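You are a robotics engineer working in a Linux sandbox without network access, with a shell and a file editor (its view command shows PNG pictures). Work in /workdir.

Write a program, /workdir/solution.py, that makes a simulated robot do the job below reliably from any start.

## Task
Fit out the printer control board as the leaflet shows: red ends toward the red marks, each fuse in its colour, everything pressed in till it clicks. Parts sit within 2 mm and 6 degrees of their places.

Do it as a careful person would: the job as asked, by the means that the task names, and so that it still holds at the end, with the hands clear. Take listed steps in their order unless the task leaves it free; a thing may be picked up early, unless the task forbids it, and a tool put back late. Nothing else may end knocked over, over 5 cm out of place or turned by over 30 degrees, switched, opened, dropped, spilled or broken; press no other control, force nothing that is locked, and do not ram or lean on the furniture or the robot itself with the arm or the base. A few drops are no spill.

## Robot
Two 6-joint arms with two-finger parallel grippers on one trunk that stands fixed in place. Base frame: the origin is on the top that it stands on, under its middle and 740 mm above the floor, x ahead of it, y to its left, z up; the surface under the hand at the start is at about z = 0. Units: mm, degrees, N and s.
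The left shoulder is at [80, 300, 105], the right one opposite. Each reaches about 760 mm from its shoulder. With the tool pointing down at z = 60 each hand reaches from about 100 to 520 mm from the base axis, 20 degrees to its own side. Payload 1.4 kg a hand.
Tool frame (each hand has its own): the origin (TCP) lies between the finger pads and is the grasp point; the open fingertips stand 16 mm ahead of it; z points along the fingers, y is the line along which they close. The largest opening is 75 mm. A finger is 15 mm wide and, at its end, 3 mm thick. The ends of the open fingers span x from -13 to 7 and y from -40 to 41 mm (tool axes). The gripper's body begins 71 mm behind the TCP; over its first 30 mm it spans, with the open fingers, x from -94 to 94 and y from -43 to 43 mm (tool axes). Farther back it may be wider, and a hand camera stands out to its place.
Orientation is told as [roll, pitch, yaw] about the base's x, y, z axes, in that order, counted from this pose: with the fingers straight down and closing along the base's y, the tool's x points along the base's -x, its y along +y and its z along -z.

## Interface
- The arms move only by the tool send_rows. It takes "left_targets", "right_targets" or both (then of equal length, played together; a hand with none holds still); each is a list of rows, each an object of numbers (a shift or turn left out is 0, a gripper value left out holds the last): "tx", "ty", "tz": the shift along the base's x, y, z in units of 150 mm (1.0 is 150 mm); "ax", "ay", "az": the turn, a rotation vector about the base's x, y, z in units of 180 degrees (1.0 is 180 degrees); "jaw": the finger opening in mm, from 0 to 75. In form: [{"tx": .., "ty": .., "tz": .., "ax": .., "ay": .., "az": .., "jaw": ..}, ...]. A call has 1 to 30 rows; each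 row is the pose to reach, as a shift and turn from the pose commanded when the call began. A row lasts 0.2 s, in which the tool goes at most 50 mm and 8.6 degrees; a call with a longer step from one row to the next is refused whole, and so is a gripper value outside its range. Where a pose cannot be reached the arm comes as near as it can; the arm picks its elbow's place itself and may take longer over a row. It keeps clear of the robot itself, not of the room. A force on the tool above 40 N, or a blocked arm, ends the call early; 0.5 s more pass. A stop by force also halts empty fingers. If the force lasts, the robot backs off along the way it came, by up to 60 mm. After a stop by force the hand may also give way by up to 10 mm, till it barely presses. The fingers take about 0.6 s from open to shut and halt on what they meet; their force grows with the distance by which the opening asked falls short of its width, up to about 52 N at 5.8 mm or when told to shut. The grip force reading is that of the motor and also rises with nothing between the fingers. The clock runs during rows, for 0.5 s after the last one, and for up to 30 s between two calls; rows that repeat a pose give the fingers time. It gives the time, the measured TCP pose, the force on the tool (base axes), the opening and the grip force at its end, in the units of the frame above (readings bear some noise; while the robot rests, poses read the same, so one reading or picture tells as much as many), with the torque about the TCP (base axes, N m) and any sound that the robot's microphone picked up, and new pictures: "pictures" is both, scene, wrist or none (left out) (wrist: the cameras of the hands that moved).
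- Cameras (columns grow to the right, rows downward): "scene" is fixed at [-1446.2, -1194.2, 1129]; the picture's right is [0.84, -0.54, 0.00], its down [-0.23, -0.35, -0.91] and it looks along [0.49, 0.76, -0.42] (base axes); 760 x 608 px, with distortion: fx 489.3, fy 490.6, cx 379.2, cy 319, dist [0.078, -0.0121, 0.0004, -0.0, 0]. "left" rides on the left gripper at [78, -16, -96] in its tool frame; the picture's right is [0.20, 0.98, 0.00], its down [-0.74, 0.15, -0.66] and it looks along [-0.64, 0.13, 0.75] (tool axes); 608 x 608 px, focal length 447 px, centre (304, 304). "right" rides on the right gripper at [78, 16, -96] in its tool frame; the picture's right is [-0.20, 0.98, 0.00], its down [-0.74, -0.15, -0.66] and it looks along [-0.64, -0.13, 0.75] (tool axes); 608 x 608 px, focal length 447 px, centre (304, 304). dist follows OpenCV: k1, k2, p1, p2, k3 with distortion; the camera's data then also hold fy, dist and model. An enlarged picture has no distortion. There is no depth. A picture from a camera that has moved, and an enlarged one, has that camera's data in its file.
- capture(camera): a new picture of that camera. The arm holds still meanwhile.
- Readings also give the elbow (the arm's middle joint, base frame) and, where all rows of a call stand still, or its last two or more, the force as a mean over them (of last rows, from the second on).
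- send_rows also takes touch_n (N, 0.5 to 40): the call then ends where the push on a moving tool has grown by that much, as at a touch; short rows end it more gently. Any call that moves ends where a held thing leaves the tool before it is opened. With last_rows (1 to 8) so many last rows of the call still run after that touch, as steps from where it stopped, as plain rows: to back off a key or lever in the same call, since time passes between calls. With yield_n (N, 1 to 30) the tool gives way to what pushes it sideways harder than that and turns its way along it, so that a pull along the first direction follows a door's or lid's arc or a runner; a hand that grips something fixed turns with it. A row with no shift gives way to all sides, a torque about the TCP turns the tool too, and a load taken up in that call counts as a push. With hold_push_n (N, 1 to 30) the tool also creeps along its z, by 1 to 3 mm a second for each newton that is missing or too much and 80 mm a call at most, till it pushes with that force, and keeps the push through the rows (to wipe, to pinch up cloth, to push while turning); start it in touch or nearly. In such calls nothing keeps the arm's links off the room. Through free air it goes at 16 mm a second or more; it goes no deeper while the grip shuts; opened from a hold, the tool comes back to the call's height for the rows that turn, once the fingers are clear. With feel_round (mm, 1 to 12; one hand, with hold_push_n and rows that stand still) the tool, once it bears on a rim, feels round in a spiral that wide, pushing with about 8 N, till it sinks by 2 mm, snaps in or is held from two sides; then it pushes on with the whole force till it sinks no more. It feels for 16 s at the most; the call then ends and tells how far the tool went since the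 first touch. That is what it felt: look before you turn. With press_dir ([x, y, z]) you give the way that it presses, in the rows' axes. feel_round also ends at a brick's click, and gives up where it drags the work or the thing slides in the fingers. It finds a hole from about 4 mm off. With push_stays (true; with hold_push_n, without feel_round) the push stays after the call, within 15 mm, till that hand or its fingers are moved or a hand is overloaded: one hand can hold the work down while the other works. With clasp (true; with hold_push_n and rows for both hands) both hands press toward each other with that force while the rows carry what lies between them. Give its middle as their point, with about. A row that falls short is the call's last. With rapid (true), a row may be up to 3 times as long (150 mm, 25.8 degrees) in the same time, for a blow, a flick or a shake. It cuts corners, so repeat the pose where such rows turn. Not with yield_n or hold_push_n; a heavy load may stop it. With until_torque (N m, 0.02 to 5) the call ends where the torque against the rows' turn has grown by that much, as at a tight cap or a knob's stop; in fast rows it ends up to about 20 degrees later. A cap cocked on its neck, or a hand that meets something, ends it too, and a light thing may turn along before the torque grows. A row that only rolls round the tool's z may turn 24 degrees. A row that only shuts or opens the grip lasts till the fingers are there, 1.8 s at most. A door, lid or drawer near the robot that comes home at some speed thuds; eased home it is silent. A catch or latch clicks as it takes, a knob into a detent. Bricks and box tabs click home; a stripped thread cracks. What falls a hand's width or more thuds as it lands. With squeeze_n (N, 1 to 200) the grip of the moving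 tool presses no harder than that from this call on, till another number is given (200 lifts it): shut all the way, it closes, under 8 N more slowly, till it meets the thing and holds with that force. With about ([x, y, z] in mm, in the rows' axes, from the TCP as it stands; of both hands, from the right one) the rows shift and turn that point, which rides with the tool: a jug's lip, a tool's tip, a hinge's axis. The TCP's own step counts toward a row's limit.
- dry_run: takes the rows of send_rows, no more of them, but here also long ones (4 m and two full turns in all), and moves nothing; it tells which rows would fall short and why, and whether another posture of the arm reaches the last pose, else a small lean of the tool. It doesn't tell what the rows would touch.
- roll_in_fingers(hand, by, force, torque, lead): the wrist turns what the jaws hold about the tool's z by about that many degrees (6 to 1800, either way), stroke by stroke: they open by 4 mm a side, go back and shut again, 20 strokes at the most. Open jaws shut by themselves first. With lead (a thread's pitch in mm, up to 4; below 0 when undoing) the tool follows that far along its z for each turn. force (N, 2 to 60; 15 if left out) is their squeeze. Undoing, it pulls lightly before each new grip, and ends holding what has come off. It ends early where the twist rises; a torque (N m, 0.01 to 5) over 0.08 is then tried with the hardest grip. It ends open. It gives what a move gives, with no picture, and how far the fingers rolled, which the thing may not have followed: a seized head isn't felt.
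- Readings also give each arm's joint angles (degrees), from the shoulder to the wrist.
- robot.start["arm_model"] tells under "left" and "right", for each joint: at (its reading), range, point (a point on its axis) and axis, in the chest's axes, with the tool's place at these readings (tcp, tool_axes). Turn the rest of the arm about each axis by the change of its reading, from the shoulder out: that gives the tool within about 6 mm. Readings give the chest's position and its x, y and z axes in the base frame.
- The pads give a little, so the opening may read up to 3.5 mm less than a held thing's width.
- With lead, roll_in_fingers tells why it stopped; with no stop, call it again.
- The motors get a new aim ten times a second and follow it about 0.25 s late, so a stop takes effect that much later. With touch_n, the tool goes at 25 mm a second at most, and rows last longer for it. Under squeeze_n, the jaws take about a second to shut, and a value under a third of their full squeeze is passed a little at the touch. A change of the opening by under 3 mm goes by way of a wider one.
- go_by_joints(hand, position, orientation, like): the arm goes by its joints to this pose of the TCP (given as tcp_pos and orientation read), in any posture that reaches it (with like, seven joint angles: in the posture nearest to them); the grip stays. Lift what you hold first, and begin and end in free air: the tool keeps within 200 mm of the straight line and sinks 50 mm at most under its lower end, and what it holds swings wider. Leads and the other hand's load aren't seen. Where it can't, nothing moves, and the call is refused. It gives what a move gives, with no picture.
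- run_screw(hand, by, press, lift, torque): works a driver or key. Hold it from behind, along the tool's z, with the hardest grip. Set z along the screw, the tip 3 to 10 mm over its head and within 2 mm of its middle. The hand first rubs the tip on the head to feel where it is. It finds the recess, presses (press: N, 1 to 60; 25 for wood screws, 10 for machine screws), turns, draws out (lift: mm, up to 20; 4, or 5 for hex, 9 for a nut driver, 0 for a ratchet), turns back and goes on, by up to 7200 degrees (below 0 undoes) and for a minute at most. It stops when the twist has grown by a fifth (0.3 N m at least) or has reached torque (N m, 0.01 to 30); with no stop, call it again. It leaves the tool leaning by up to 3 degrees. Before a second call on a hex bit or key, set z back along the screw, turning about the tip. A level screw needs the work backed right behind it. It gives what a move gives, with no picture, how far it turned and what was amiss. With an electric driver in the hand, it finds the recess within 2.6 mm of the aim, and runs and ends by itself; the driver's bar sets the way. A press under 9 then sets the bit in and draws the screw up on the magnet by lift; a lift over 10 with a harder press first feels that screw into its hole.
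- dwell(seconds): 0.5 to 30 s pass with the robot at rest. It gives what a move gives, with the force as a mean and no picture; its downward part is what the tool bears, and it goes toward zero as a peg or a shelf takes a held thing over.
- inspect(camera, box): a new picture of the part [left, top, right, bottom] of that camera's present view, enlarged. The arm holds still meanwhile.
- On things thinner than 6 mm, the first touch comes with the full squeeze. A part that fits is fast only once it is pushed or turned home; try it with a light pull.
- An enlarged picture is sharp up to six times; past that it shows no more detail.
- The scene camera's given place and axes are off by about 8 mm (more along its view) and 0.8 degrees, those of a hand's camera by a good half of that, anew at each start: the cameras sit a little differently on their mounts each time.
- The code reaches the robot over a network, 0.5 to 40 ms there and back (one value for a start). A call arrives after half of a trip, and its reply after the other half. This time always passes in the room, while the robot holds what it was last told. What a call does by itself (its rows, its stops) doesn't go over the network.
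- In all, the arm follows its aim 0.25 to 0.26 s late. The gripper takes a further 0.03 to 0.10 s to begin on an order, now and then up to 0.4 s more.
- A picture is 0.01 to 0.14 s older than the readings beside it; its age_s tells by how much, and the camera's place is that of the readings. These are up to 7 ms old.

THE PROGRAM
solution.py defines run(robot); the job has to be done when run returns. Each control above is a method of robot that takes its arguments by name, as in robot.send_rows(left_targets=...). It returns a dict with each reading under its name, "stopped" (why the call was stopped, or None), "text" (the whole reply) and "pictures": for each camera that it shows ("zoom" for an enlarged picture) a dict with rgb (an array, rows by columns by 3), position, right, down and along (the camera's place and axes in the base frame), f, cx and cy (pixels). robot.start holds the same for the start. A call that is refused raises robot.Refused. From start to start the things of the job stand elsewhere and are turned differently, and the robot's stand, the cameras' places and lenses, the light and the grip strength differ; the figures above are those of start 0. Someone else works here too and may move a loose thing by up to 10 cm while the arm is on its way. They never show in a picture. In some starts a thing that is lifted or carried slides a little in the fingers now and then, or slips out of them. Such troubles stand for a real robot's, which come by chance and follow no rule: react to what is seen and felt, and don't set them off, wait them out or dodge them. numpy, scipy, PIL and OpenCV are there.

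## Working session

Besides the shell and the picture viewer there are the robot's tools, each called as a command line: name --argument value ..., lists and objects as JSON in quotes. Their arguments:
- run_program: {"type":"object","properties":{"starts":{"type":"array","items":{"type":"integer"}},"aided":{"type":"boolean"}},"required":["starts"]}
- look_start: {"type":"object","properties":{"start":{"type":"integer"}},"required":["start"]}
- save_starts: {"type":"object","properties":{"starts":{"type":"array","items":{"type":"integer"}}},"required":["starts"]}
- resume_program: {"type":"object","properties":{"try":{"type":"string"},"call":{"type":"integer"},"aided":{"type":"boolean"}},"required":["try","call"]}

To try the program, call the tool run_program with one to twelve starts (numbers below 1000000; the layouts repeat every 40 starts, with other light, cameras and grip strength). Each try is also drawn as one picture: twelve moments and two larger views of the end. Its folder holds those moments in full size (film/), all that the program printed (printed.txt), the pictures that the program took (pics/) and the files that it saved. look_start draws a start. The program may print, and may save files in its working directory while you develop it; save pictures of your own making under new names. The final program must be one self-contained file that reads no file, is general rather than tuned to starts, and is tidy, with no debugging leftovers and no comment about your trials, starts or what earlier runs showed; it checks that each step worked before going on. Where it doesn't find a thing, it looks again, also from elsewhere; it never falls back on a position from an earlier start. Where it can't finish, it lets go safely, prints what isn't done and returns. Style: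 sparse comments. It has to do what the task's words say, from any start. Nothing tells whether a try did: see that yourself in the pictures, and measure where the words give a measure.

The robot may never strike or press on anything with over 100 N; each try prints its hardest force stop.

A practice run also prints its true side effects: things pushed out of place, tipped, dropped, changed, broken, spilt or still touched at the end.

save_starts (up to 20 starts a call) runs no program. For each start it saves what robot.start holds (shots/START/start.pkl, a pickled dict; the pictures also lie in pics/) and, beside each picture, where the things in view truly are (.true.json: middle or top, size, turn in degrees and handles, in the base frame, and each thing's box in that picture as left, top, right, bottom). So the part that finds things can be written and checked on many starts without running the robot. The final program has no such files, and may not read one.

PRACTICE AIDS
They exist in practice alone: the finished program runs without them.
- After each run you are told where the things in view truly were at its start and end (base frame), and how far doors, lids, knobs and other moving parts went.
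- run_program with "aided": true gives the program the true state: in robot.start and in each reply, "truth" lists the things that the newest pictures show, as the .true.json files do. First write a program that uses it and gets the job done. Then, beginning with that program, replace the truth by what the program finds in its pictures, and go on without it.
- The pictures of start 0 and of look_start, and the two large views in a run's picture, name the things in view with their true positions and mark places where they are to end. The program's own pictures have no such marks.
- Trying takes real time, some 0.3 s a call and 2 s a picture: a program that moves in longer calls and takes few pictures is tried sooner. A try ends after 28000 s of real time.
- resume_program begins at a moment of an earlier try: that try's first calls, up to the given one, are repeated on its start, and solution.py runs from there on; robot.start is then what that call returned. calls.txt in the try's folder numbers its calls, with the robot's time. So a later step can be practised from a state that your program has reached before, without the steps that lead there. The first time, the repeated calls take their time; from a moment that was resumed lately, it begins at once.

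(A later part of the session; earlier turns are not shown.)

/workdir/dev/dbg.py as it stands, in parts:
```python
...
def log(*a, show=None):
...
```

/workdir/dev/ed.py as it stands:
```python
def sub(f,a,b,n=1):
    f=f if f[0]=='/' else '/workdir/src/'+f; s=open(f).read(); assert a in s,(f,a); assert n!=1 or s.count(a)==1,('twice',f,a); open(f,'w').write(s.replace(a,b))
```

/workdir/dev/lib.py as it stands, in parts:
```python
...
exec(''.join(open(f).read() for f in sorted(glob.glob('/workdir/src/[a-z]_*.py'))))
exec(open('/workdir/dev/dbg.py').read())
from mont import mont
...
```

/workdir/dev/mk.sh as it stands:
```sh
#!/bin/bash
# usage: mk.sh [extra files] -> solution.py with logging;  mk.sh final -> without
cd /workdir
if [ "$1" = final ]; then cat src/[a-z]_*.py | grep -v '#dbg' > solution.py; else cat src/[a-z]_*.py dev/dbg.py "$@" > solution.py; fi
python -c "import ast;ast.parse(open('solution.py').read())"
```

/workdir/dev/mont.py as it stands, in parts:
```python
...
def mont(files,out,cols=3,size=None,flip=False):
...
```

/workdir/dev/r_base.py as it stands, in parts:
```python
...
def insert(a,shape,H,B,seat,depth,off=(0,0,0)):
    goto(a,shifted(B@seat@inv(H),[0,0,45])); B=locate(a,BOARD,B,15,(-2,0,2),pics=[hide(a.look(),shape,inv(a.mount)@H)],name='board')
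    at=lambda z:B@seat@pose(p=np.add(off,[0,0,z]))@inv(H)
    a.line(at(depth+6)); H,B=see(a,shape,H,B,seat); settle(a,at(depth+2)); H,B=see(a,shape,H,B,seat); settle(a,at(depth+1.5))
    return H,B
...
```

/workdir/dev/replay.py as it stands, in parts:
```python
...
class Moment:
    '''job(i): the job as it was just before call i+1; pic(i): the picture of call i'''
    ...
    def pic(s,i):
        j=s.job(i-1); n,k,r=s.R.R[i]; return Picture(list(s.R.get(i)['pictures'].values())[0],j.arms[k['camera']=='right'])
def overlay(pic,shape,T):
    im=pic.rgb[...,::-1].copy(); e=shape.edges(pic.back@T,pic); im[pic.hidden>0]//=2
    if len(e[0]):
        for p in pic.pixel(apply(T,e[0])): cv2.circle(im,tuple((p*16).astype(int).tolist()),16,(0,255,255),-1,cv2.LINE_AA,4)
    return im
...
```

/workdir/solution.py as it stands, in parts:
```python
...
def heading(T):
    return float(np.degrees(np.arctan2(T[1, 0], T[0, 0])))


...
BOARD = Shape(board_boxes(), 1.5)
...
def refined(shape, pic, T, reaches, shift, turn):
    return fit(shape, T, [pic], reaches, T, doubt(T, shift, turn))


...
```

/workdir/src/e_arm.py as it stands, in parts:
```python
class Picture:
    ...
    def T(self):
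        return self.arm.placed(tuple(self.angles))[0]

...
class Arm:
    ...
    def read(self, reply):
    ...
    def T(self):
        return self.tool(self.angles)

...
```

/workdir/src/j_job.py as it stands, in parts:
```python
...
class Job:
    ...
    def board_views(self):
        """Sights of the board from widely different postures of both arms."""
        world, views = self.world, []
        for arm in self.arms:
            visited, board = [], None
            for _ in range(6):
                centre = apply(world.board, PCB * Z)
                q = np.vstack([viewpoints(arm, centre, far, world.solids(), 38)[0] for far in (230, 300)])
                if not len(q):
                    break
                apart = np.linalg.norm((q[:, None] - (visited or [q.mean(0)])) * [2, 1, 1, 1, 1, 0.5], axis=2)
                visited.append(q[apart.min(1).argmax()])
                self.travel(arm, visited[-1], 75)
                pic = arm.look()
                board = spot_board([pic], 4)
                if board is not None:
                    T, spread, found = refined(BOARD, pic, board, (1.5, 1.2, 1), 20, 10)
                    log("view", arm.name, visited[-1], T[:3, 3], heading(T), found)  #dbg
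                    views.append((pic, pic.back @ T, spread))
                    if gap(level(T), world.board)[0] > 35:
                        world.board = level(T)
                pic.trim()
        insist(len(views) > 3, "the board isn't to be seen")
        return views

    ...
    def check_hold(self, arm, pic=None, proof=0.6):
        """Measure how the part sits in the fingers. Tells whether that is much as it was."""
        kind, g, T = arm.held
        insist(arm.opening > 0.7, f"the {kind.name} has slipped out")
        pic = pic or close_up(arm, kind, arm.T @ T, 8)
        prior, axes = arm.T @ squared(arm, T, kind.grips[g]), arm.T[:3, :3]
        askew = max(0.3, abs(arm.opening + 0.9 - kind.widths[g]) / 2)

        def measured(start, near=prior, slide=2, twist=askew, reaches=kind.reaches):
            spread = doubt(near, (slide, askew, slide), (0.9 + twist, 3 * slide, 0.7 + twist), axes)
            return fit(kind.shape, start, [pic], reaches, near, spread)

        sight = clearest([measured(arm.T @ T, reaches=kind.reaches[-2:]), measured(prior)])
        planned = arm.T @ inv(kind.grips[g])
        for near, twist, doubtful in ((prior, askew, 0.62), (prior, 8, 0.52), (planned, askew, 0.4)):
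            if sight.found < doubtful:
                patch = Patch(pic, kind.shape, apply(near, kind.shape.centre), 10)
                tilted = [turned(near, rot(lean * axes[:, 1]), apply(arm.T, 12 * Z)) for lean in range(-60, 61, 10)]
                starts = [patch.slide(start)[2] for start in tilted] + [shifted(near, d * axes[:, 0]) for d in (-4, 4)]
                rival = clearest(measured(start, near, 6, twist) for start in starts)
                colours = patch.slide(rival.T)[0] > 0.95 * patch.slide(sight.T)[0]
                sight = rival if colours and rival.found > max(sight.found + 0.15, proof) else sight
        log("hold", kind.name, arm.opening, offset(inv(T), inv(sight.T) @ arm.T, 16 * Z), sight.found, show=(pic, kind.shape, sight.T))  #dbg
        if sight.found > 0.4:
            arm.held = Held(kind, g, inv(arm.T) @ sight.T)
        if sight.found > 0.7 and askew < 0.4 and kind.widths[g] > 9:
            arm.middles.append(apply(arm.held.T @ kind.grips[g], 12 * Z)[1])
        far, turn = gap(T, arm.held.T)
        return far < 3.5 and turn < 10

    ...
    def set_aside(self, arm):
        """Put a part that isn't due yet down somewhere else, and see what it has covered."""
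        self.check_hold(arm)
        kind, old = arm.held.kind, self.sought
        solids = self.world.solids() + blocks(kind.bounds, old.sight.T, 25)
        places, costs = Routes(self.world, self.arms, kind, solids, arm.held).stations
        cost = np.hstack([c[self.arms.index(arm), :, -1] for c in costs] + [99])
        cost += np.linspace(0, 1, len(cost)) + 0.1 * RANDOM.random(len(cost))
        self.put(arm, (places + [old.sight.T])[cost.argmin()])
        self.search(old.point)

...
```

```bash
cd /workdir; cat > /tmp/e.py <<'EOF'
import sys; sys.path.insert(0,'/workdir/dev')
from ed import sub
sub('j_job.py','''                sight = rival if colours and rival.found > max(sight.found + 0.15, proof) else sight
''','''                if rival.found > max(sight.found + (0.15 if colours else 0.4), proof):
                    sight = rival
''')
EOF
python /tmp/e.py; cat > dev/t_hold.py <<'EOF'
import sys; sys.path.insert(0,'/workdir/dev')
from replay import *
import lib
os.chdir('/tmp'); ims=[]; n=0
for d in sorted(glob.glob('/workdir/runs/'+sys.argv[1])):
    name=os.path.basename(d); M=Moment(name); L=open(d+'/log.txt').read().split('\n')
    for k,l in enumerate(L):
        g=re.match(r'(\d+) t\d+ c\d+ hold (.*?) [\d.]+ \[(.*)\] ([\d.]+)',l)
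        if not g or float(g[4])>0.62: continue
        i=int(g[1]); pic=M.pic(i); j=M.j; arm=pic.arm; pr=[]
        if not arm.held: continue
        lib.log=lambda *a,**k: pr.append(a); n+=1
        over=L[k+1].startswith(g[1]+' ') and ' board ' in L[k+1]
        j.check_hold(arm,pic,0.85 if over else 0.6)
        if np.abs(pr[-1][3]-np.array(g[3].split(),float))[:3].max()>1:
            print(name,i,g[2],over,g[3],g[4],'->',pr[-1][3].round(1),round(pr[-1][4],2),flush=True)
            ims.append(overlay(pic,arm.held.kind.shape,arm.T@arm.held.T))
print(n)
if ims: mont(ims,sys.argv[2],4,300)
EOF
export OMP_NUM_THREADS=1; python dev/t_hold.py '04[56]_*' /tmp/m1.png > /tmp/o1 & python dev/t_hold.py '04[79]_*' /tmp/m2.png > /tmp/o2; wait; cat /tmp/o1 /tmp/o2 | cut -c1-150
```

```text
34
049_start375 471 terminal block False -0.4 -0. 0.1 -0.1 0.9 -0.1 0.41 -> [-4.7 -0.   0.4 -2.1  1.5  1. ] 0.92
049_start375 473 terminal block False -0.2 -0. 0.1 0. -0.3 0.1 0.40 -> [-4.2 -0.1 -0.1 -0.5  0.7  0.6] 0.7
36
```

```bash
cd /workdir; cat > dev/unused.py <<'EOF'
import ast,builtins,re
src=open('/workdir/solution.py').read(); tree=ast.parse(src)
loads={n.id for n in ast.walk(tree) if isinstance(n,ast.Name) and isinstance(n.ctx,ast.Load)}
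attrs={n.attr for n in ast.walk(tree) if isinstance(n,ast.Attribute) and isinstance(n.ctx,ast.Load)}
stores={n.id for n in ast.walk(tree) if isinstance(n,ast.Name) and isinstance(n.ctx,ast.Store)}|{n.name for n in ast.walk(tree) if isinstance(n,(ast.FunctionDef,ast.ClassDef,ast.ExceptHandler))}|{n.arg for n in ast.walk(tree) if isinstance(n,ast.arg)}|{(n.asname or n.name) for n in ast.walk(tree) if isinstance(n,ast.alias)}
print('undefined',loads-stores-set(dir(builtins)))
print('never read',{s for s in stores-loads-attrs if s and s!='_'})
print('attrs never read',{n.attr for n in ast.walk(tree) if isinstance(n,ast.Attribute) and isinstance(n.ctx,ast.Store)}-attrs)
for f in ast.walk(tree):
    if isinstance(f,ast.FunctionDef):
        l={n.id for n in ast.walk(f) if isinstance(n,ast.Name) and isinstance(n.ctx,ast.Load)}
        s={n.id for n in ast.walk(f) if isinstance(n,ast.Name) and isinstance(n.ctx,ast.Store)}|{a.arg for a in f.args.args}
        if s-l-{'_','self'}: print(f.name,s-l-{'_','self'})
print([i+1 for i,l in enumerate(src.split('\n')) if len(l)>120], len(src.split('\n')))
print(re.findall(r'.*(?:log\(|dbg|Recorder|crashed|open\(|pickle|truth).*',src))
EOF
dev/mk.sh final; python dev/unused.py; grep -n '#' solution.py | grep -v -- '-------' | sed 's/.*#/#/' | cut -c1-130
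```

```text
undefined set()
never read {'__init__', 'run'}
attrs never read set()
board_views {'found'}
[] 2136
['    logs = np.log(rgb[(rgb.min(1) > 70) & (rgb.max(1) < 245)])']
# a pose, its covariance, and the share of the edges that were found
# a face seen at a glancing angle mirrors its surroundings
# A part's origin lies under the middle of its pins, its red end toward +y. The board's lies on the table.
# of the leaflet
# the can's sides mirror the dark board
# how far each joint trails its command
# Cross-sections of a finger in tool axes: z, least and greatest x, inner and outer face.
# where the camera has seen held parts centred, across the fingers
# friction may pass for a touch
# the sockets repeat, so the fit may be off by one
# its two fans look alike
# distance is what one picture tells least well
# A solid is six outward planes. Spheres are rows of x, y, z and radius.
# the tips have caught a wider step below
# the wrist gives, so the tips lag behind
# a socket of the part's colour can pass for it
# so that the camera sees past the part
# It stands on the rim, so the height tells how far its distance from the camera was misjudged.
```

```bash
cd /workdir; cat > /tmp/e.py <<'EOF'
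import sys; sys.path.insert(0,'/workdir/dev')
from ed import sub
sub('j_job.py','''                    T, spread, found = refined(BOARD, pic, board, (1.5, 1.2, 1), 20, 10)
                    log("view", arm.name, visited[-1], T[:3, 3], heading(T), found)  #dbg
''','''                    T, spread, _ = refined(BOARD, pic, board, (1.5, 1.2, 1), 20, 10)
                    log("view", arm.name, visited[-1], T[:3, 3], heading(T), _)  #dbg
''')
sub('j_job.py','''for c in costs] + [99])''','''for c in costs] + [99.0])''')
EOF
python /tmp/e.py; dev/mk.sh final; python dev/unused.py | head -5; cp -r src dev/bak/src050; cp solution.py dev/bak/final050.py; grep -n "def set_aside" -A 12 solution.py; tail -12 solution.py
```

```text
undefined set()
never read {'run', '__init__'}
attrs never read set()
[] 2136
['    logs = np.log(rgb[(rgb.min(1) > 70) & (rgb.max(1) < 245)])']
1934:    def set_aside(self, arm):
1935-        """Put a part that isn't due yet down somewhere else, and see what it has covered."""
1936-        self.check_hold(arm)
1937-        kind, old = arm.held.kind, self.sought
1938-        solids = self.world.solids() + blocks(kind.bounds, old.sight.T, 25)
1939-        places, costs = Routes(self.world, self.arms, kind, solids, arm.held).stations
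1940-        cost = np.hstack([c[self.arms.index(arm), :, -1] for c in costs] + [99.0])
1941-        cost += np.linspace(0, 1, len(cost)) + 0.1 * RANDOM.random(len(cost))
1942-        self.put(arm, (places + [old.sight.T])[cost.argmin()])
1943-        self.search(old.point)
1944-
1945-    def let_go(self, arm):
1946-        T = lodging(self.world, arm, self.world.solids())
                print(trouble)


def run(robot):
    job = Job(robot)
    if job.prepare():
        for kind in job.kinds:
            if not job.fit_out(kind):
                break
        job.finish()
    left = [kind.name for kind in job.kinds for _ in job.world.free_seats(kind)]
    print("Not fitted: " + ", ".join(left) if left else "All parts are fitted.")
```

run_program --starts '[404,417,421,423,426,428,431,434,436,439,422,407]'

```text
start 404: the program ran to its end; ended at 761 s after 557 calls; force stops 0; side effects: none; picture: runs/050_start404/film.png
truly, at the start (base frame, mm): control board middle [283.0, 160.0, 25.0], turned -14.0 degrees; stepper driver middle [442.0, 370.0, 17.0], turned 88.0 degrees; stepper driver middle [433.0, 268.0, 11.0], turned -110.0 degrees; stepper driver middle [459.0, 197.0, 11.0], turned -102.0 degrees; stepper driver middle [614.0, 422.0, 11.0], turned -130.0 degrees; terminal block middle [363.0, 28.0, 12.0], turned -104.0 degrees; wireless module middle [186.0, -84.0, 11.0], turned -111.0 degrees; fan bridge middle [364.0, -172.0, 28.0], turned -91.0 degrees; fuse tray middle [314.0, -171.0, 7.0], turned -91.0 degrees; driver tray middle [348.0, 455.0, 7.0], turned -90.0 degrees; control board leaflet middle [624.0, 172.0, 133.0], turned -89.0 degrees; label feeder middle [319.0, -560.0, 38.0], turned -90.0 degrees; shipping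 label middle [286.0, -560.0, 75.0], turned -90.0 degrees; cable clip packet middle [148.0, -525.0, 13.0], turned -86.0 degrees; printed house middle [148.0, -620.0, 20.0], turned -96.0 degrees; printed pulley middle [48.0, -530.0, 13.0], turned -90.0 degrees
truly, at the end (base frame, mm): control board middle [283.0, 159.0, 25.0], turned -14.0 degrees; stepper driver middle [352.0, 165.0, 53.0], turned -14.0 degrees; blue fuse middle [232.0, 144.0, 51.0], turned 166.0 degrees; terminal block middle [268.0, 131.0, 52.0], turned -14.0 degrees; terminal block middle [306.0, 122.0, 52.0], turned 166.0 degrees; wireless module middle [349.0, 116.0, 48.0], turned -14.0 degrees; fan bridge middle [288.0, 180.0, 62.0], turned 166.0 degrees; shipping label middle [286.0, -560.0, 75.0], turned -90.0 degrees; cable clip packet middle [148.0, -525.0, 13.0], turned -86.0 degrees; label feeder middle [319.0, -560.0, 38.0], turned -90.0 degrees; driver tray middle [348.0, 455.0, 7.0], turned -90.0 degrees; printed pulley middle [48.0, -530.0, 13.0], turned -90.0 degrees; printed house middle [148.0, -620.0, 20.0], turned -96.0 degrees; fuse tray middle [314.0, -171.0, 7.0], turned -91.0 degrees; printed cube middle [48.0, -620.0, 18.0], turned -82.0 degrees; white carton left top flap middle [224.0, -765.0, 9.0], turned to 0.0 degrees (shut 90.0, open 0.0)
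truly, parts that move: white carton left top flap turns from 90 (shut) to 0 (open) degrees: 0 at the start, 0 to 0 on the way, 0 at the end; white carton left wall turns from 90 (shut) to 0 (open) degrees: 2 at the start, 2 to 2 on the way, 2 at the end; white carton left bottom flap turns from 90 (shut) to 0 (open) degrees: 0 at the start, 0 to 0 on the way, 0 at the end; white carton front top flap turns from 90 (shut) to 0 (open) degrees: 0 at the start, 0 to 0 on the way, 0 at the end
All parts are fitted.

start 417: the program ran to its end; ended at 801 s after 532 calls; force stops 0; side effects: none; picture: runs/050_start417/film.png
truly, at the start (base frame, mm): control board middle [380.0, -133.0, 25.0], turned 42.0 degrees; stepper driver middle [374.0, 197.0, 17.0], turned 134.0 degrees; blue fuse middle [379.0, -390.0, 8.0], turned 28.0 degrees; terminal block middle [498.0, -353.0, 12.0], turned 75.0 degrees; terminal block middle [113.0, -597.0, 12.0], turned 71.0 degrees; wireless module middle [312.0, -576.0, 12.0], turned 76.0 degrees; fan bridge middle [459.0, -562.0, 22.0], turned -120.0 degrees; fuse tray middle [348.0, -435.0, 7.0], turned -90.0 degrees; driver tray middle [348.0, 155.0, 7.0], turned -90.0 degrees; control board leaflet middle [625.0, -132.0, 133.0], turned -92.0 degrees; cloth tray middle [388.0, 575.0, 13.0], turned -90.0 degrees; green wiping cloth middle [106.0, 582.0, 23.0], its own corners [[67.0, 687.0, 2.0], [71.0, 599.0, 1.0], [171.0, 503.0, 1.0], [78.0, 628.0, 24.0]], 18% lying open
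truly, at the end (base frame, mm): control board middle [380.0, -133.0, 25.0], turned 42.0 degrees; stepper driver middle [340.0, -138.0, 53.0], turned 42.0 degrees; stepper driver middle [316.0, -160.0, 53.0], turned 42.0 degrees; stepper driver middle [414.0, -72.0, 53.0], turned 42.0 degrees; red fuse middle [340.0, -205.0, 51.0], turned -138.0 degrees; blue fuse middle [363.0, -183.0, 51.0], turned 42.0 degrees; terminal block middle [394.0, -160.0, 52.0], turned -138.0 degrees; terminal block middle [423.0, -135.0, 52.0], turned -138.0 degrees; wireless module middle [452.0, -103.0, 48.0], turned 42.0 degrees; fan bridge middle [365.0, -116.0, 62.0], turned -138.0 degrees; fuse tray middle [348.0, -435.0, 7.0], turned -90.0 degrees; green wiping cloth middle [106.0, 582.0, 23.0], its own corners [[67.0, 687.0, 2.0], [71.0, 599.0, 1.0], [171.0, 503.0, 1.0], [78.0, 628.0, 24.0]], 18% lying open; cloth tray middle [388.0, 575.0, 13.0], turned -90.0 degrees; driver tray middle [348.0, 155.0, 7.0], turned -90.0 degrees
truly, parts that move: white carton left wall turns from 90 (shut) to 0 (open) degrees: 2 at the start, 2 to 2 on the way, 2 at the end; white carton left top flap turns from 90 (shut) to 0 (open) degrees: 0 at the start, 0 to 0 on the way, 0 at the end
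All parts are fitted.

start 421: the program ran to its end; ended at 793 s after 548 calls; force stops 0; side effects: none; picture: runs/050_start421/film.png
truly, at the start (base frame, mm): control board middle [314.0, 69.0, 25.0], turned 164.0 degrees; stepper driver middle [253.0, 509.0, 17.0], turned -95.0 degrees; stepper driver middle [392.0, 287.0, 17.0], turned -82.0 degrees; stepper driver middle [181.0, 211.0, 11.0], turned -151.0 degrees; red fuse middle [238.0, -125.0, 8.0], turned -114.0 degrees; blue fuse middle [221.0, -334.0, 8.0], turned 38.0 degrees; terminal block middle [427.0, -80.0, 12.0], turned 24.0 degrees; terminal block middle [242.0, -228.0, 18.0], turned -51.0 degrees; wireless module middle [309.0, -96.0, 13.0], turned -108.0 degrees; fan bridge middle [311.0, -234.0, 28.0], turned 86.0 degrees; driver tray middle [320.0, 407.0, 7.0], turned -92.0 degrees; control board leaflet middle [561.0, 186.0, 133.0], turned -88.0 degrees; fuse tray middle [257.0, -216.0, 7.0], turned -100.0 degrees; label feeder middle [269.0, -610.0, 38.0], turned -90.0 degrees; shipping label middle [236.0, -610.0, 75.0], turned -90.0 degrees; cable clip packet middle [98.0, -575.0, 13.0], turned -86.0 degrees
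truly, at the end (base frame, mm): control board middle [314.0, 70.0, 25.0], turned 165.0 degrees; stepper driver middle [308.0, 49.0, 53.0], turned 164.0 degrees; stepper driver middle [372.0, 31.0, 53.0], turned 164.0 degrees; stepper driver middle [276.0, 57.0, 53.0], turned 165.0 degrees; stepper driver middle [340.0, 40.0, 53.0], turned 165.0 degrees; stepper driver middle [245.0, 66.0, 53.0], turned 164.0 degrees; red fuse middle [396.0, 74.0, 51.0], turned -15.0 degrees; blue fuse middle [365.0, 83.0, 51.0], turned -15.0 degrees; terminal block middle [292.0, 107.0, 52.0], turned 165.0 degrees; terminal block middle [330.0, 96.0, 52.0], turned -16.0 degrees; wireless module middle [250.0, 115.0, 48.0], turned 164.0 degrees; fan bridge middle [308.0, 49.0, 62.0], turned -15.0 degrees; driver tray middle [320.0, 408.0, 7.0], turned -92.0 degrees; shipping label middle [236.0, -610.0, 75.0], turned -90.0 degrees; label feeder middle [269.0, -610.0, 38.0], turned -90.0 degrees; fuse tray middle [257.0, -216.0, 7.0], turned -100.0 degrees
All parts are fitted.

start 423: the program ran to its end; ended at 736 s after 532 calls; force stops 0; side effects: none; picture: runs/050_start423/film.png
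truly, at the start (base frame, mm): control board middle [318.0, 60.0, 25.0], turned -90.0 degrees; stepper driver middle [415.0, 60.0, 11.0], turned 78.0 degrees; stepper driver middle [406.0, 136.0, 11.0], turned 163.0 degrees; stepper driver middle [498.0, 356.0, 11.0], turned 114.0 degrees; terminal block middle [439.0, -60.0, 7.0], turned -20.0 degrees; wireless module middle [507.0, -223.0, 7.0], turned -173.0 degrees; fan bridge middle [271.0, -263.0, 25.0], turned -7.0 degrees; fuse tray middle [331.0, -241.0, 7.0], turned -86.0 degrees; driver tray middle [319.0, 393.0, 7.0], turned -78.0 degrees; control board leaflet middle [630.0, 122.0, 133.0], turned -91.0 degrees; label feeder middle [319.0, -660.0, 38.0], turned -90.0 degrees; shipping label middle [286.0, -660.0, 75.0], turned -90.0 degrees; cable clip packet middle [148.0, -625.0, 13.0], turned -86.0 degrees
truly, at the end (base frame, mm): control board middle [318.0, 60.0, 25.0], turned -90.0 degrees; stepper driver middle [340.0, 93.0, 53.0], turned -90.0 degrees; stepper driver middle [340.0, -6.0, 53.0], turned -90.0 degrees; stepper driver middle [340.0, 60.0, 53.0], turned -90.0 degrees; stepper driver middle [340.0, 27.0, 53.0], turned -90.0 degrees; terminal block middle [288.0, 68.0, 52.0], turned -90.0 degrees; terminal block middle [288.0, 29.0, 52.0], turned -90.0 degrees; wireless module middle [292.0, -14.0, 48.0], turned -90.0 degrees; fan bridge middle [340.0, 60.0, 62.0], turned 90.0 degrees; driver tray middle [319.0, 393.0, 7.0], turned -78.0 degrees; fuse tray middle [331.0, -241.0, 7.0], turned -86.0 degrees; shipping label middle [286.0, -660.0, 75.0], turned -90.0 degrees; cable clip packet middle [148.0, -625.0, 13.0], turned -86.0 degrees; label feeder middle [319.0, -660.0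, 38.0], turned -90.0 degrees; printed pulley middle [48.0, -630.0, 13.0], turned -90.0 degrees; printed house middle [148.0, -720.0, 20.0], turned -96.0 degrees
truly, parts that move: white carton left wall turns from 90 (shut) to 0 (open) degrees: 2 at the start, 2 to 2 on the way, 2 at the end; white carton left top flap turns from 90 (shut) to 0 (open) degrees: 0 at the start, 0 to 0 on the way, 0 at the end
All parts are fitted.

start 426: the program ran to its end; ended at 740 s after 519 calls; force stops 0; side effects: none; picture: runs/050_start426/film.png
truly, at the start (base frame, mm): control board middle [435.0, 51.0, 25.0], turned -93.0 degrees; stepper driver middle [542.0, 527.0, 11.0], turned -101.0 degrees; stepper driver middle [335.0, 108.0, 11.0], turned 176.0 degrees; stepper driver middle [436.0, 388.0, 17.0], turned 84.0 degrees; blue fuse middle [427.0, -186.0, 8.0], turned 145.0 degrees; terminal block middle [421.0, -219.0, 18.0], turned -82.0 degrees; terminal block middle [271.0, -54.0, 7.0], turned 160.0 degrees; wireless module middle [364.0, -282.0, 13.0], turned 90.0 degrees; fan bridge middle [229.0, 19.0, 22.0], turned -169.0 degrees; driver tray middle [373.0, 343.0, 7.0], turned -82.0 degrees; fuse tray middle [348.0, -235.0, 7.0], turned -90.0 degrees; control board leaflet middle [635.0, 29.0, 133.0], turned -90.0 degrees; label feeder middle [319.0, -660.0, 38.0], turned -90.0 degrees; shipping label middle [286.0, -660.0, 75.0], turned -90.0 degrees; cable clip packet middle [148.0, -625.0, 13.0], turned -86.0 degrees
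truly, at the end (base frame, mm): control board middle [435.0, 51.0, 25.0], turned -93.0 degrees; stepper driver middle [454.0, -16.0, 53.0], turned -93.0 degrees; stepper driver middle [455.0, 17.0, 53.0], turned -93.0 degrees; stepper driver middle [459.0, 83.0, 53.0], turned -93.0 degrees; stepper driver middle [457.0, 50.0, 53.0], turned -93.0 degrees; red fuse middle [413.0, 131.0, 51.0], turned 87.0 degrees; blue fuse middle [411.0, 99.0, 51.0], turned 87.0 degrees; terminal block middle [404.0, 22.0, 52.0], turned 87.0 degrees; terminal block middle [406.0, 61.0, 52.0], turned 87.0 degrees; wireless module middle [405.0, -21.0, 49.0], turned -93.0 degrees; fan bridge middle [457.0, 50.0, 62.0], turned -93.0 degrees; driver tray middle [373.0, 343.0, 7.0], turned -82.0 degrees; shipping label middle [286.0, -660.0, 75.0], turned -90.0 degrees; cable clip packet middle [148.0, -625.0, 13.0], turned -86.0 degrees; fuse tray middle [348.0, -235.0, 7.0], turned -90.0 degrees; label feeder middle [319.0, -660.0, 38.0], turned -90.0 degrees
All parts are fitted.

start 428: the program ran to its end; ended at 734 s after 544 calls; force stops 0; side effects: none; picture: runs/050_start428/film.png
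truly, at the start (base frame, mm): control board middle [371.0, 99.0, 25.0], turned -177.0 degrees; stepper driver middle [426.0, 271.0, 17.0], turned -68.0 degrees; stepper driver middle [410.0, 329.0, 17.0], turned -78.0 degrees; stepper driver middle [372.0, 316.0, 17.0], turned -83.0 degrees; stepper driver middle [420.0, 409.0, 17.0], turned 104.0 degrees; stepper driver middle [324.0, 249.0, 17.0], turned 165.0 degrees; red fuse middle [468.0, -157.0, 2.0], turned 93.0 degrees; blue fuse middle [275.0, -413.0, 2.0], turned -87.0 degrees; terminal block middle [346.0, -365.0, 18.0], turned -119.0 degrees; terminal block middle [342.0, -247.0, 18.0], turned -108.0 degrees; fan bridge middle [313.0, -102.0, 25.0], turned 169.0 degrees; driver tray middle [350.0, 368.0, 7.0], turned -89.0 degrees; fuse tray middle [348.0, -235.0, 7.0], turned -90.0 degrees; control board leaflet middle [619.0, 144.0, 133.0], turned -86.0 degrees; label feeder middle [319.0, -660.0, 38.0], turned -90.0 degrees; shipping label middle [286.0, -660.0, 75.0], turned -90.0 degrees
truly, at the end (base frame, mm): control board middle [370.0, 99.0, 25.0], turned -176.0 degrees; stepper driver middle [339.0, 75.0, 53.0], turned -177.0 degrees; stepper driver middle [306.0, 73.0, 53.0], turned -177.0 degrees; red fuse middle [447.0, 130.0, 51.0], turned 3.0 degrees; blue fuse middle [415.0, 128.0, 51.0], turned 3.0 degrees; terminal block middle [376.0, 130.0, 52.0], turned -176.0 degrees; terminal block middle [337.0, 127.0, 52.0], turned -176.0 degrees; wireless module middle [295.0, 120.0, 49.0], turned -176.0 degrees; fan bridge middle [372.0, 77.0, 62.0], turned -177.0 degrees; driver tray middle [350.0, 368.0, 7.0], turned -89.0 degrees; shipping label middle [286.0, -660.0, 75.0],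 turned -90.0 degrees; cable clip packet middle [148.0, -625.0, 13.0], turned -86.0 degrees; fuse tray middle [348.0, -235.0, 7.0], turned -90.0 degrees; label feeder middle [319.0, -660.0, 38.0], turned -90.0 degrees; printed pulley middle [48.0, -630.0, 13.0], turned -90.0 degrees; printed house middle [148.0, -720.0, 20.0], turned -96.0 degrees
All parts are fitted.

start 431: the program ran to its end; ended at 763 s after 581 calls; force stops 0; side effects: none; picture: runs/050_start431/film.png
truly, at the start (base frame, mm): control board middle [233.0, 57.0, 25.0], turned -142.0 degrees; stepper driver middle [417.0, 241.0, 17.0], turned -48.0 degrees; stepper driver middle [416.0, 421.0, 17.0], turned -73.0 degrees; stepper driver middle [354.0, 302.0, 17.0], turned -133.0 degrees; terminal block middle [165.0, -83.0, 12.0], turned 30.0 degrees; terminal block middle [356.0, -138.0, 18.0], turned -91.0 degrees; wireless module middle [477.0, -124.0, 7.0], turned 33.0 degrees; fan bridge middle [471.0, -197.0, 25.0], turned 4.0 degrees; fuse tray middle [345.0, -227.0, 7.0], turned -89.0 degrees; driver tray middle [356.0, 370.0, 7.0], turned -93.0 degrees; control board leaflet middle [618.0, 72.0, 133.0], turned -93.0 degrees; label feeder middle [319.0, -660.0, 38.0], turned -90.0 degrees; shipping label middle [286.0, -660.0, 75.0], turned -90.0 degrees; cable clip packet middle [148.0, -625.0, 13.0], turned -86.0 degrees
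truly, at the end (base frame, mm): control board middle [234.0, 57.0, 25.0], turned -142.0 degrees; stepper driver middle [299.0, 80.0, 53.0], turned -143.0 degrees; stepper driver middle [221.0, 20.0, 53.0], turned -143.0 degrees; stepper driver middle [247.0, 40.0, 53.0], turned -142.0 degrees; stepper driver middle [273.0, 60.0, 53.0], turned -143.0 degrees; stepper driver middle [195.0, 0.0, 53.0], turned -142.0 degrees; red fuse middle [278.0, 127.0, 51.0], turned -142.0 degrees; blue fuse middle [253.0, 107.0, 51.0], turned 37.0 degrees; terminal block middle [191.0, 62.0, 52.0], turned -143.0 degrees; terminal block middle [222.0, 86.0, 52.0], turned -142.0 degrees; wireless module middle [159.0, 33.0, 48.0], turned -142.0 degrees; fan bridge middle [247.0, 40.0, 62.0], turned 38.0 degrees; driver tray middle [356.0, 370.0, 7.0], turned -93.0 degrees; shipping label middle [286.0, -660.0, 75.0], turned -90.0 degrees; cable clip packet middle [148.0, -625.0, 13.0], turned -86.0 degrees; fuse tray middle [345.0, -227.0, 7.0], turned -89.0 degrees
truly, parts that move: white carton left top flap turns from 90 (shut) to 0 (open) degrees: 0 at the start, 0 to 0 on the way, 0 at the end
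All parts are fitted.

start 434: the program ran to its end; ended at 1455 s after 939 calls; force stops 0; side effects: none; picture: runs/050_start434/film.png
truly, at the start (base frame, mm): control board middle [222.0, 145.0, 25.0], turned -7.0 degrees; stepper driver middle [576.0, 357.0, 11.0], turned -10.0 degrees; stepper driver middle [398.0, 222.0, 11.0], turned 2.0 degrees; wireless module middle [79.0, -40.0, 7.0], turned -150.0 degrees; fan bridge middle [415.0, -202.0, 25.0], turned -152.0 degrees; fuse tray middle [298.0, -185.0, 7.0], turned -90.0 degrees; driver tray middle [268.0, 456.0, 7.0], turned -97.0 degrees; control board leaflet middle [568.0, 110.0, 133.0], turned -90.0 degrees; label feeder middle [269.0, -610.0, 38.0], turned -90.0 degrees; shipping label middle [236.0, -610.0, 75.0], turned -90.0 degrees; cable clip packet middle [98.0, -575.0, 13.0], turned -86.0 degrees
truly, at the end (base frame, mm): control board middle [222.0, 147.0, 25.0], turned -8.0 degrees; wireless module middle [79.0, -40.0, 7.0], turned -150.0 degrees; fan bridge middle [310.0, 7.0, 22.0], turned -178.0 degrees; driver tray middle [268.0, 456.0, 7.0], turned -97.0 degrees; shipping label middle [236.0, -610.0, 75.0], turned -90.0 degrees; label feeder middle [269.0, -610.0, 38.0], turned -90.0 degrees; cable clip packet middle [98.0, -575.0, 13.0], turned -86.0 degrees; fuse tray middle [298.0, -185.0, 7.0], turned -90.0 degrees; printed pulley middle [-2.0, -580.0, 13.0], turned -90.0 degrees; printed house middle [98.0, -670.0, 20.0], turned -96.0 degrees; printed cube middle [-2.0, -670.0, 18.0], turned -82.0 degrees
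truly, parts that move: white carton left top flap turns from 90 (shut) to 0 (open) degrees: 0 at the start, 0 to 0 on the way, 0 at the end; white carton left wall turns from 90 (shut) to 0 (open) degrees: 2 at the start, 2 to 2 on the way, 2 at the end; white carton front top flap turns from 90 (shut) to 0 (open) degrees: 0 at the start, 0 to 0 on the way, 0 at the end; white carton left bottom flap turns from 90 (shut) to 0 (open) degrees: 0 at the start, 0 to 0 on the way, 0 at the end; white carton front bottom flap turns from 90 (shut) to 0 (open) degrees: 0 at the start, 0 to 0 on the way, 0 at the end; white carton back wall turns from 90 (shut) to 0 (open) degrees: 178 at the start, 178 to 178 on the way, 178 at the end; white carton back bottom flap turns from 90 (shut) to 0 (open) degrees: 0 at the start, 0 to 0 on the way, 0 at the end
Not fitted: red fuse, terminal block, terminal block, wireless module, fan bridge

start 436: the program ran to its end; ended at 837 s after 623 calls; force stops 1, the hardest at 40 N; side effects: none; picture: runs/050_start436/film.png
truly, at the start (base frame, mm): control board middle [411.0, 65.0, 25.0], turned -115.0 degrees; stepper driver middle [380.0, 426.0, 17.0], turned -131.0 degrees; stepper driver middle [444.0, 401.0, 17.0], turned -16.0 degrees; stepper driver middle [443.0, 275.0, 18.0], turned 135.0 degrees; wireless module middle [392.0, -355.0, 14.0], turned 41.0 degrees; fan bridge middle [443.0, -234.0, 25.0], turned -154.0 degrees; driver tray middle [348.0, 355.0, 7.0], turned -90.0 degrees; fuse tray middle [326.0, -232.0, 7.0], turned -85.0 degrees; control board leaflet middle [618.0, 60.0, 133.0], turned -90.0 degrees; label feeder middle [319.0, -660.0, 38.0], turned -90.0 degrees; shipping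 label middle [286.0, -660.0, 75.0], turned -90.0 degrees; cable clip packet middle [148.0, -625.0, 13.0], turned -86.0 degrees
truly, at the end (base frame, mm): control board middle [411.0, 65.0, 25.0], turned -115.0 degrees; stepper driver middle [403.0, -4.0, 53.0], turned -115.0 degrees; stepper driver middle [445.0, 86.0, 53.0], turned -115.0 degrees; stepper driver middle [431.0, 56.0, 53.0], turned -115.0 degrees; stepper driver middle [459.0, 115.0, 53.0], turned -115.0 degrees; stepper driver middle [417.0, 26.0, 53.0], turned -115.0 degrees; red fuse middle [419.0, 147.0, 51.0], turned 65.0 degrees; blue fuse middle [407.0, 118.0, 51.0], turned -115.0 degrees; terminal block middle [387.0, 85.0, 52.0], turned 65.0 degrees; terminal block middle [371.0, 50.0, 52.0], turned -115.0 degrees; wireless module middle [356.0, 9.0, 49.0], turned -115.0 degrees; fan bridge middle [431.0, 56.0, 62.0], turned -115.0 degrees; driver tray middle [348.0, 355.0, 7.0], turned -90.0 degrees; fuse tray middle [326.0, -232.0, 7.0], turned -85.0 degrees; shipping label middle [286.0, -660.0, 75.0], turned -90.0 degrees; cable clip packet middle [148.0, -625.0, 13.0], turned -86.0 degrees
truly, parts that move: white carton left wall turns from 90 (shut) to 0 (open) degrees: 2 at the start, 2 to 2 on the way, 2 at the end; white carton left bottom flap turns from 90 (shut) to 0 (open) degrees: 0 at the start, 0 to 0 on the way, 0 at the end; white carton front bottom flap turns from 90 (shut) to 0 (open) degrees: 0 at the start, 0 to 0 on the way, 0 at the end
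All parts are fitted.

start 439: the program ran to its end; ended at 733 s after 531 calls; force stops 0; side effects: none; picture: runs/050_start439/film.png
truly, at the start (base frame, mm): control board middle [318.0, 159.0, 25.0], turned -93.0 degrees; stepper driver middle [204.0, 188.0, 11.0], turned -175.0 degrees; terminal block middle [381.0, -345.0, 12.0], turned -116.0 degrees; terminal block middle [177.0, 65.0, 12.0], turned 38.0 degrees; fan bridge middle [342.0, -87.0, 25.0], turned 94.0 degrees; fuse tray middle [335.0, -148.0, 7.0], turned -87.0 degrees; driver tray middle [333.0, 493.0, 7.0], turned -96.0 degrees; control board leaflet middle [622.0, 201.0, 133.0], turned -90.0 degrees; label feeder middle [319.0, -560.0, 38.0], turned -90.0 degrees; shipping label middle [286.0, -560.0, 75.0], turned -90.0 degrees; cable clip packet middle [148.0, -525.0, 13.0], turned -86.0 degrees; printed house middle [148.0, -620.0, 20.0], turned -96.0 degrees; printed pulley middle [48.0, -530.0, 13.0], turned -90.0 degrees
truly, at the end (base frame, mm): control board middle [318.0, 160.0, 25.0], turned -94.0 degrees; stepper driver middle [336.0, 93.0, 53.0], turned -93.0 degrees; stepper driver middle [338.0, 126.0, 53.0], turned -94.0 degrees; stepper driver middle [343.0, 191.0, 53.0], turned -94.0 degrees; blue fuse middle [294.0, 208.0, 51.0], turned -94.0 degrees; terminal block middle [287.0, 131.0, 52.0], turned 86.0 degrees; terminal block middle [289.0, 170.0, 52.0], turned 86.0 degrees; wireless module middle [288.0, 88.0, 48.0], turned -94.0 degrees; fan bridge middle [340.0, 158.0, 62.0], turned 86.0 degrees; shipping label middle [286.0, -560.0, 75.0], turned -90.0 degrees; cable clip packet middle [148.0, -525.0, 13.0], turned -86.0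 degrees; label feeder middle [319.0, -560.0, 38.0], turned -90.0 degrees; driver tray middle [333.0, 493.0, 7.0], turned -96.0 degrees; printed pulley middle [48.0, -530.0, 13.0], turned -90.0 degrees; printed house middle [148.0, -620.0, 20.0], turned -96.0 degrees; printed cube middle [48.0, -620.0, 18.0], turned -82.0 degrees
truly, parts that move: white carton left top flap turns from 90 (shut) to 0 (open) degrees: 0 at the start, 0 to 0 on the way, 0 at the end; white carton left wall turns from 90 (shut) to 0 (open) degrees: 2 at the start, 2 to 2 on the way, 2 at the end; white carton front top flap turns from 90 (shut) to 0 (open) degrees: 0 at the start, 0 to 0 on the way, 0 at the end
All parts are fitted.

start 422: the program ran to its end; ended at 744 s after 531 calls; force stops 0; side effects: none; picture: runs/050_start422/film.png
truly, at the start (base frame, mm): control board middle [336.0, 171.0, 25.0], turned -70.0 degrees; stepper driver middle [474.0, 208.0, 11.0], turned 143.0 degrees; terminal block middle [424.0, -313.0, 12.0], turned -141.0 degrees; wireless module middle [503.0, -170.0, 7.0], turned -52.0 degrees; fan bridge middle [398.0, -135.0, 28.0], turned -90.0 degrees; driver tray middle [375.0, 459.0, 7.0], turned -93.0 degrees; fuse tray middle [348.0, -135.0, 7.0], turned -90.0 degrees; control board leaflet middle [623.0, 206.0, 133.0], turned -91.0 degrees; label feeder middle [319.0, -560.0, 38.0], turned -90.0 degrees; shipping label middle [286.0, -560.0, 75.0], turned -90.0 degrees; cable clip packet middle [148.0, -525.0, 13.0], turned -86.0 degrees; printed house middle [148.0, -620.0, 20.0], turned -96.0 degrees; printed pulley middle [48.0, -530.0, 13.0], turned -90.0 degrees
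truly, at the end (base frame, mm): control board middle [336.0, 171.0, 25.0], turned -70.0 degrees; stepper driver middle [379.0, 117.0, 53.0], turned -70.0 degrees; stepper driver middle [368.0, 148.0, 53.0], turned -70.0 degrees; blue fuse middle [295.0, 205.0, 51.0], turned -70.0 degrees; terminal block middle [319.0, 132.0, 52.0], turned 109.0 degrees; terminal block middle [306.0, 169.0, 52.0], turned 109.0 degrees; wireless module middle [337.0, 93.0, 48.0], turned -70.0 degrees; fan bridge middle [357.0, 179.0, 62.0], turned -70.0 degrees; shipping label middle [286.0, -560.0, 75.0], turned -90.0 degrees; cable clip packet middle [148.0, -525.0, 13.0], turned -86.0 degrees; label feeder middle [319.0, -560.0, 38.0], turned -90.0 degrees; driver tray middle [375.0, 459.0, 7.0], turned -93.0 degrees; printed pulley middle [48.0, -530.0, 13.0], turned -90.0 degrees; printed house middle [148.0, -620.0, 20.0], turned -96.0 degrees; printed cube middle [48.0, -620.0, 18.0], turned -82.0 degrees; fuse tray middle [348.0, -135.0, 7.0], turned -90.0 degrees
truly, parts that move: white carton left top flap turns from 90 (shut) to 0 (open) degrees: 0 at the start, 0 to 0 on the way, 0 at the end; white carton left wall turns from 90 (shut) to 0 (open) degrees: 2 at the start, 2 to 2 on the way, 2 at the end; white carton front top flap turns from 90 (shut) to 0 (open) degrees: 0 at the start, 0 to 0 on the way, 0 at the end; white carton left bottom flap turns from 90 (shut) to 0 (open) degrees: 0 at the start, 0 to 0 on the way, 0 at the end; white carton front bottom flap turns from 90 (shut) to 0 (open) degrees: 0 at the start, 0 to 0 on the way, 0 at the end
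All parts are fitted.

start 407: the program ran to its end; ended at 691 s after 504 calls; force stops 0; side effects: none; picture: runs/050_start407/film.png
truly, at the start (base frame, mm): control board middle [254.0, -161.0, 25.0], turned -156.0 degrees; stepper driver middle [430.0, 210.0, 17.0], turned 113.0 degrees; blue fuse middle [344.0, -305.0, 2.0], turned -93.0 degrees; terminal block middle [437.0, -164.0, 12.0], turned 19.0 degrees; terminal block middle [476.0, -255.0, 12.0], turned 57.0 degrees; wireless module middle [323.0, -562.0, 13.0], turned 47.0 degrees; fan bridge middle [235.0, -438.0, 25.0], turned -178.0 degrees; driver tray middle [348.0, 155.0, 7.0], turned -90.0 degrees; fuse tray middle [337.0, -460.0, 7.0], turned -89.0 degrees; control board leaflet middle [607.0, -216.0, 133.0], turned -88.0 degrees; cloth tray middle [388.0, 575.0, 13.0], turned -90.0 degrees; green wiping cloth middle [106.0, 582.0, 23.0], its own corners [[67.0, 687.0, 2.0], [71.0, 599.0, 1.0], [171.0, 503.0, 1.0], [78.0, 628.0, 24.0]], 18% lying open
truly, at the end (base frame, mm): control board middle [253.0, -160.0, 25.0], turned -156.0 degrees; stepper driver middle [322.0, -154.0, 53.0], turned -156.0 degrees; stepper driver middle [232.0, -194.0, 53.0], turned -156.0 degrees; stepper driver middle [202.0, -207.0, 53.0], turned -156.0 degrees; stepper driver middle [262.0, -180.0, 53.0], turned -156.0 degrees; stepper driver middle [292.0, -167.0, 53.0], turned -156.0 degrees; red fuse middle [314.0, -105.0, 51.0], turned -156.0 degrees; blue fuse middle [285.0, -118.0, 51.0], turned -156.0 degrees; terminal block middle [248.0, -130.0, 52.0], turned 24.0 degrees; terminal block middle [213.0, -146.0, 52.0], turned 24.0 degrees; wireless module middle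 [175.0, -167.0, 48.0], turned -156.0 degrees; fan bridge middle [262.0, -180.0, 62.0], turned -156.0 degrees; fuse tray middle [337.0, -460.0, 7.0], turned -89.0 degrees; green wiping cloth middle [106.0, 582.0, 23.0], its own corners [[67.0, 687.0, 2.0], [71.0, 599.0, 1.0], [171.0, 503.0, 1.0], [78.0, 628.0, 24.0]], 18% lying open; cloth tray middle [388.0, 575.0, 13.0], turned -90.0 degrees; driver tray middle [348.0, 155.0, 7.0], turned -90.0 degrees
truly, parts that move: white carton left wall turns from 90 (shut) to 0 (open) degrees: 2 at the start, 2 to 2 on the way, 2 at the end; white carton left bottom flap turns from 90 (shut) to 0 (open) degrees: 0 at the start, 0 to 0 on the way, 0 at the end; white carton left top flap turns from 90 (shut) to 0 (open) degrees: 0 at the start, 0 to 0 on the way, 0 at the end; white carton front bottom flap turns from 90 (shut) to 0 (open) degrees: 0 at the start, 0 to 0 on the way, 0 at the end
All parts are fitted.
```

```bash
cd /workdir; ls runs | tail -15; cat runs/050_start434/printed.txt; ls runs/050_start434/pics | wc -l; wc -l solution.py; cmp solution.py dev/bak/final050.py && echo same
```

```text
049_start373
049_start374
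049_start375
050_start404
050_start407
050_start417
050_start421
050_start422
050_start423
050_start426
050_start428
050_start431
050_start434
050_start436
050_start439
Not fitted: red fuse, terminal block, terminal block, wireless module, fan bridge
726
2135 solution.py
same
```

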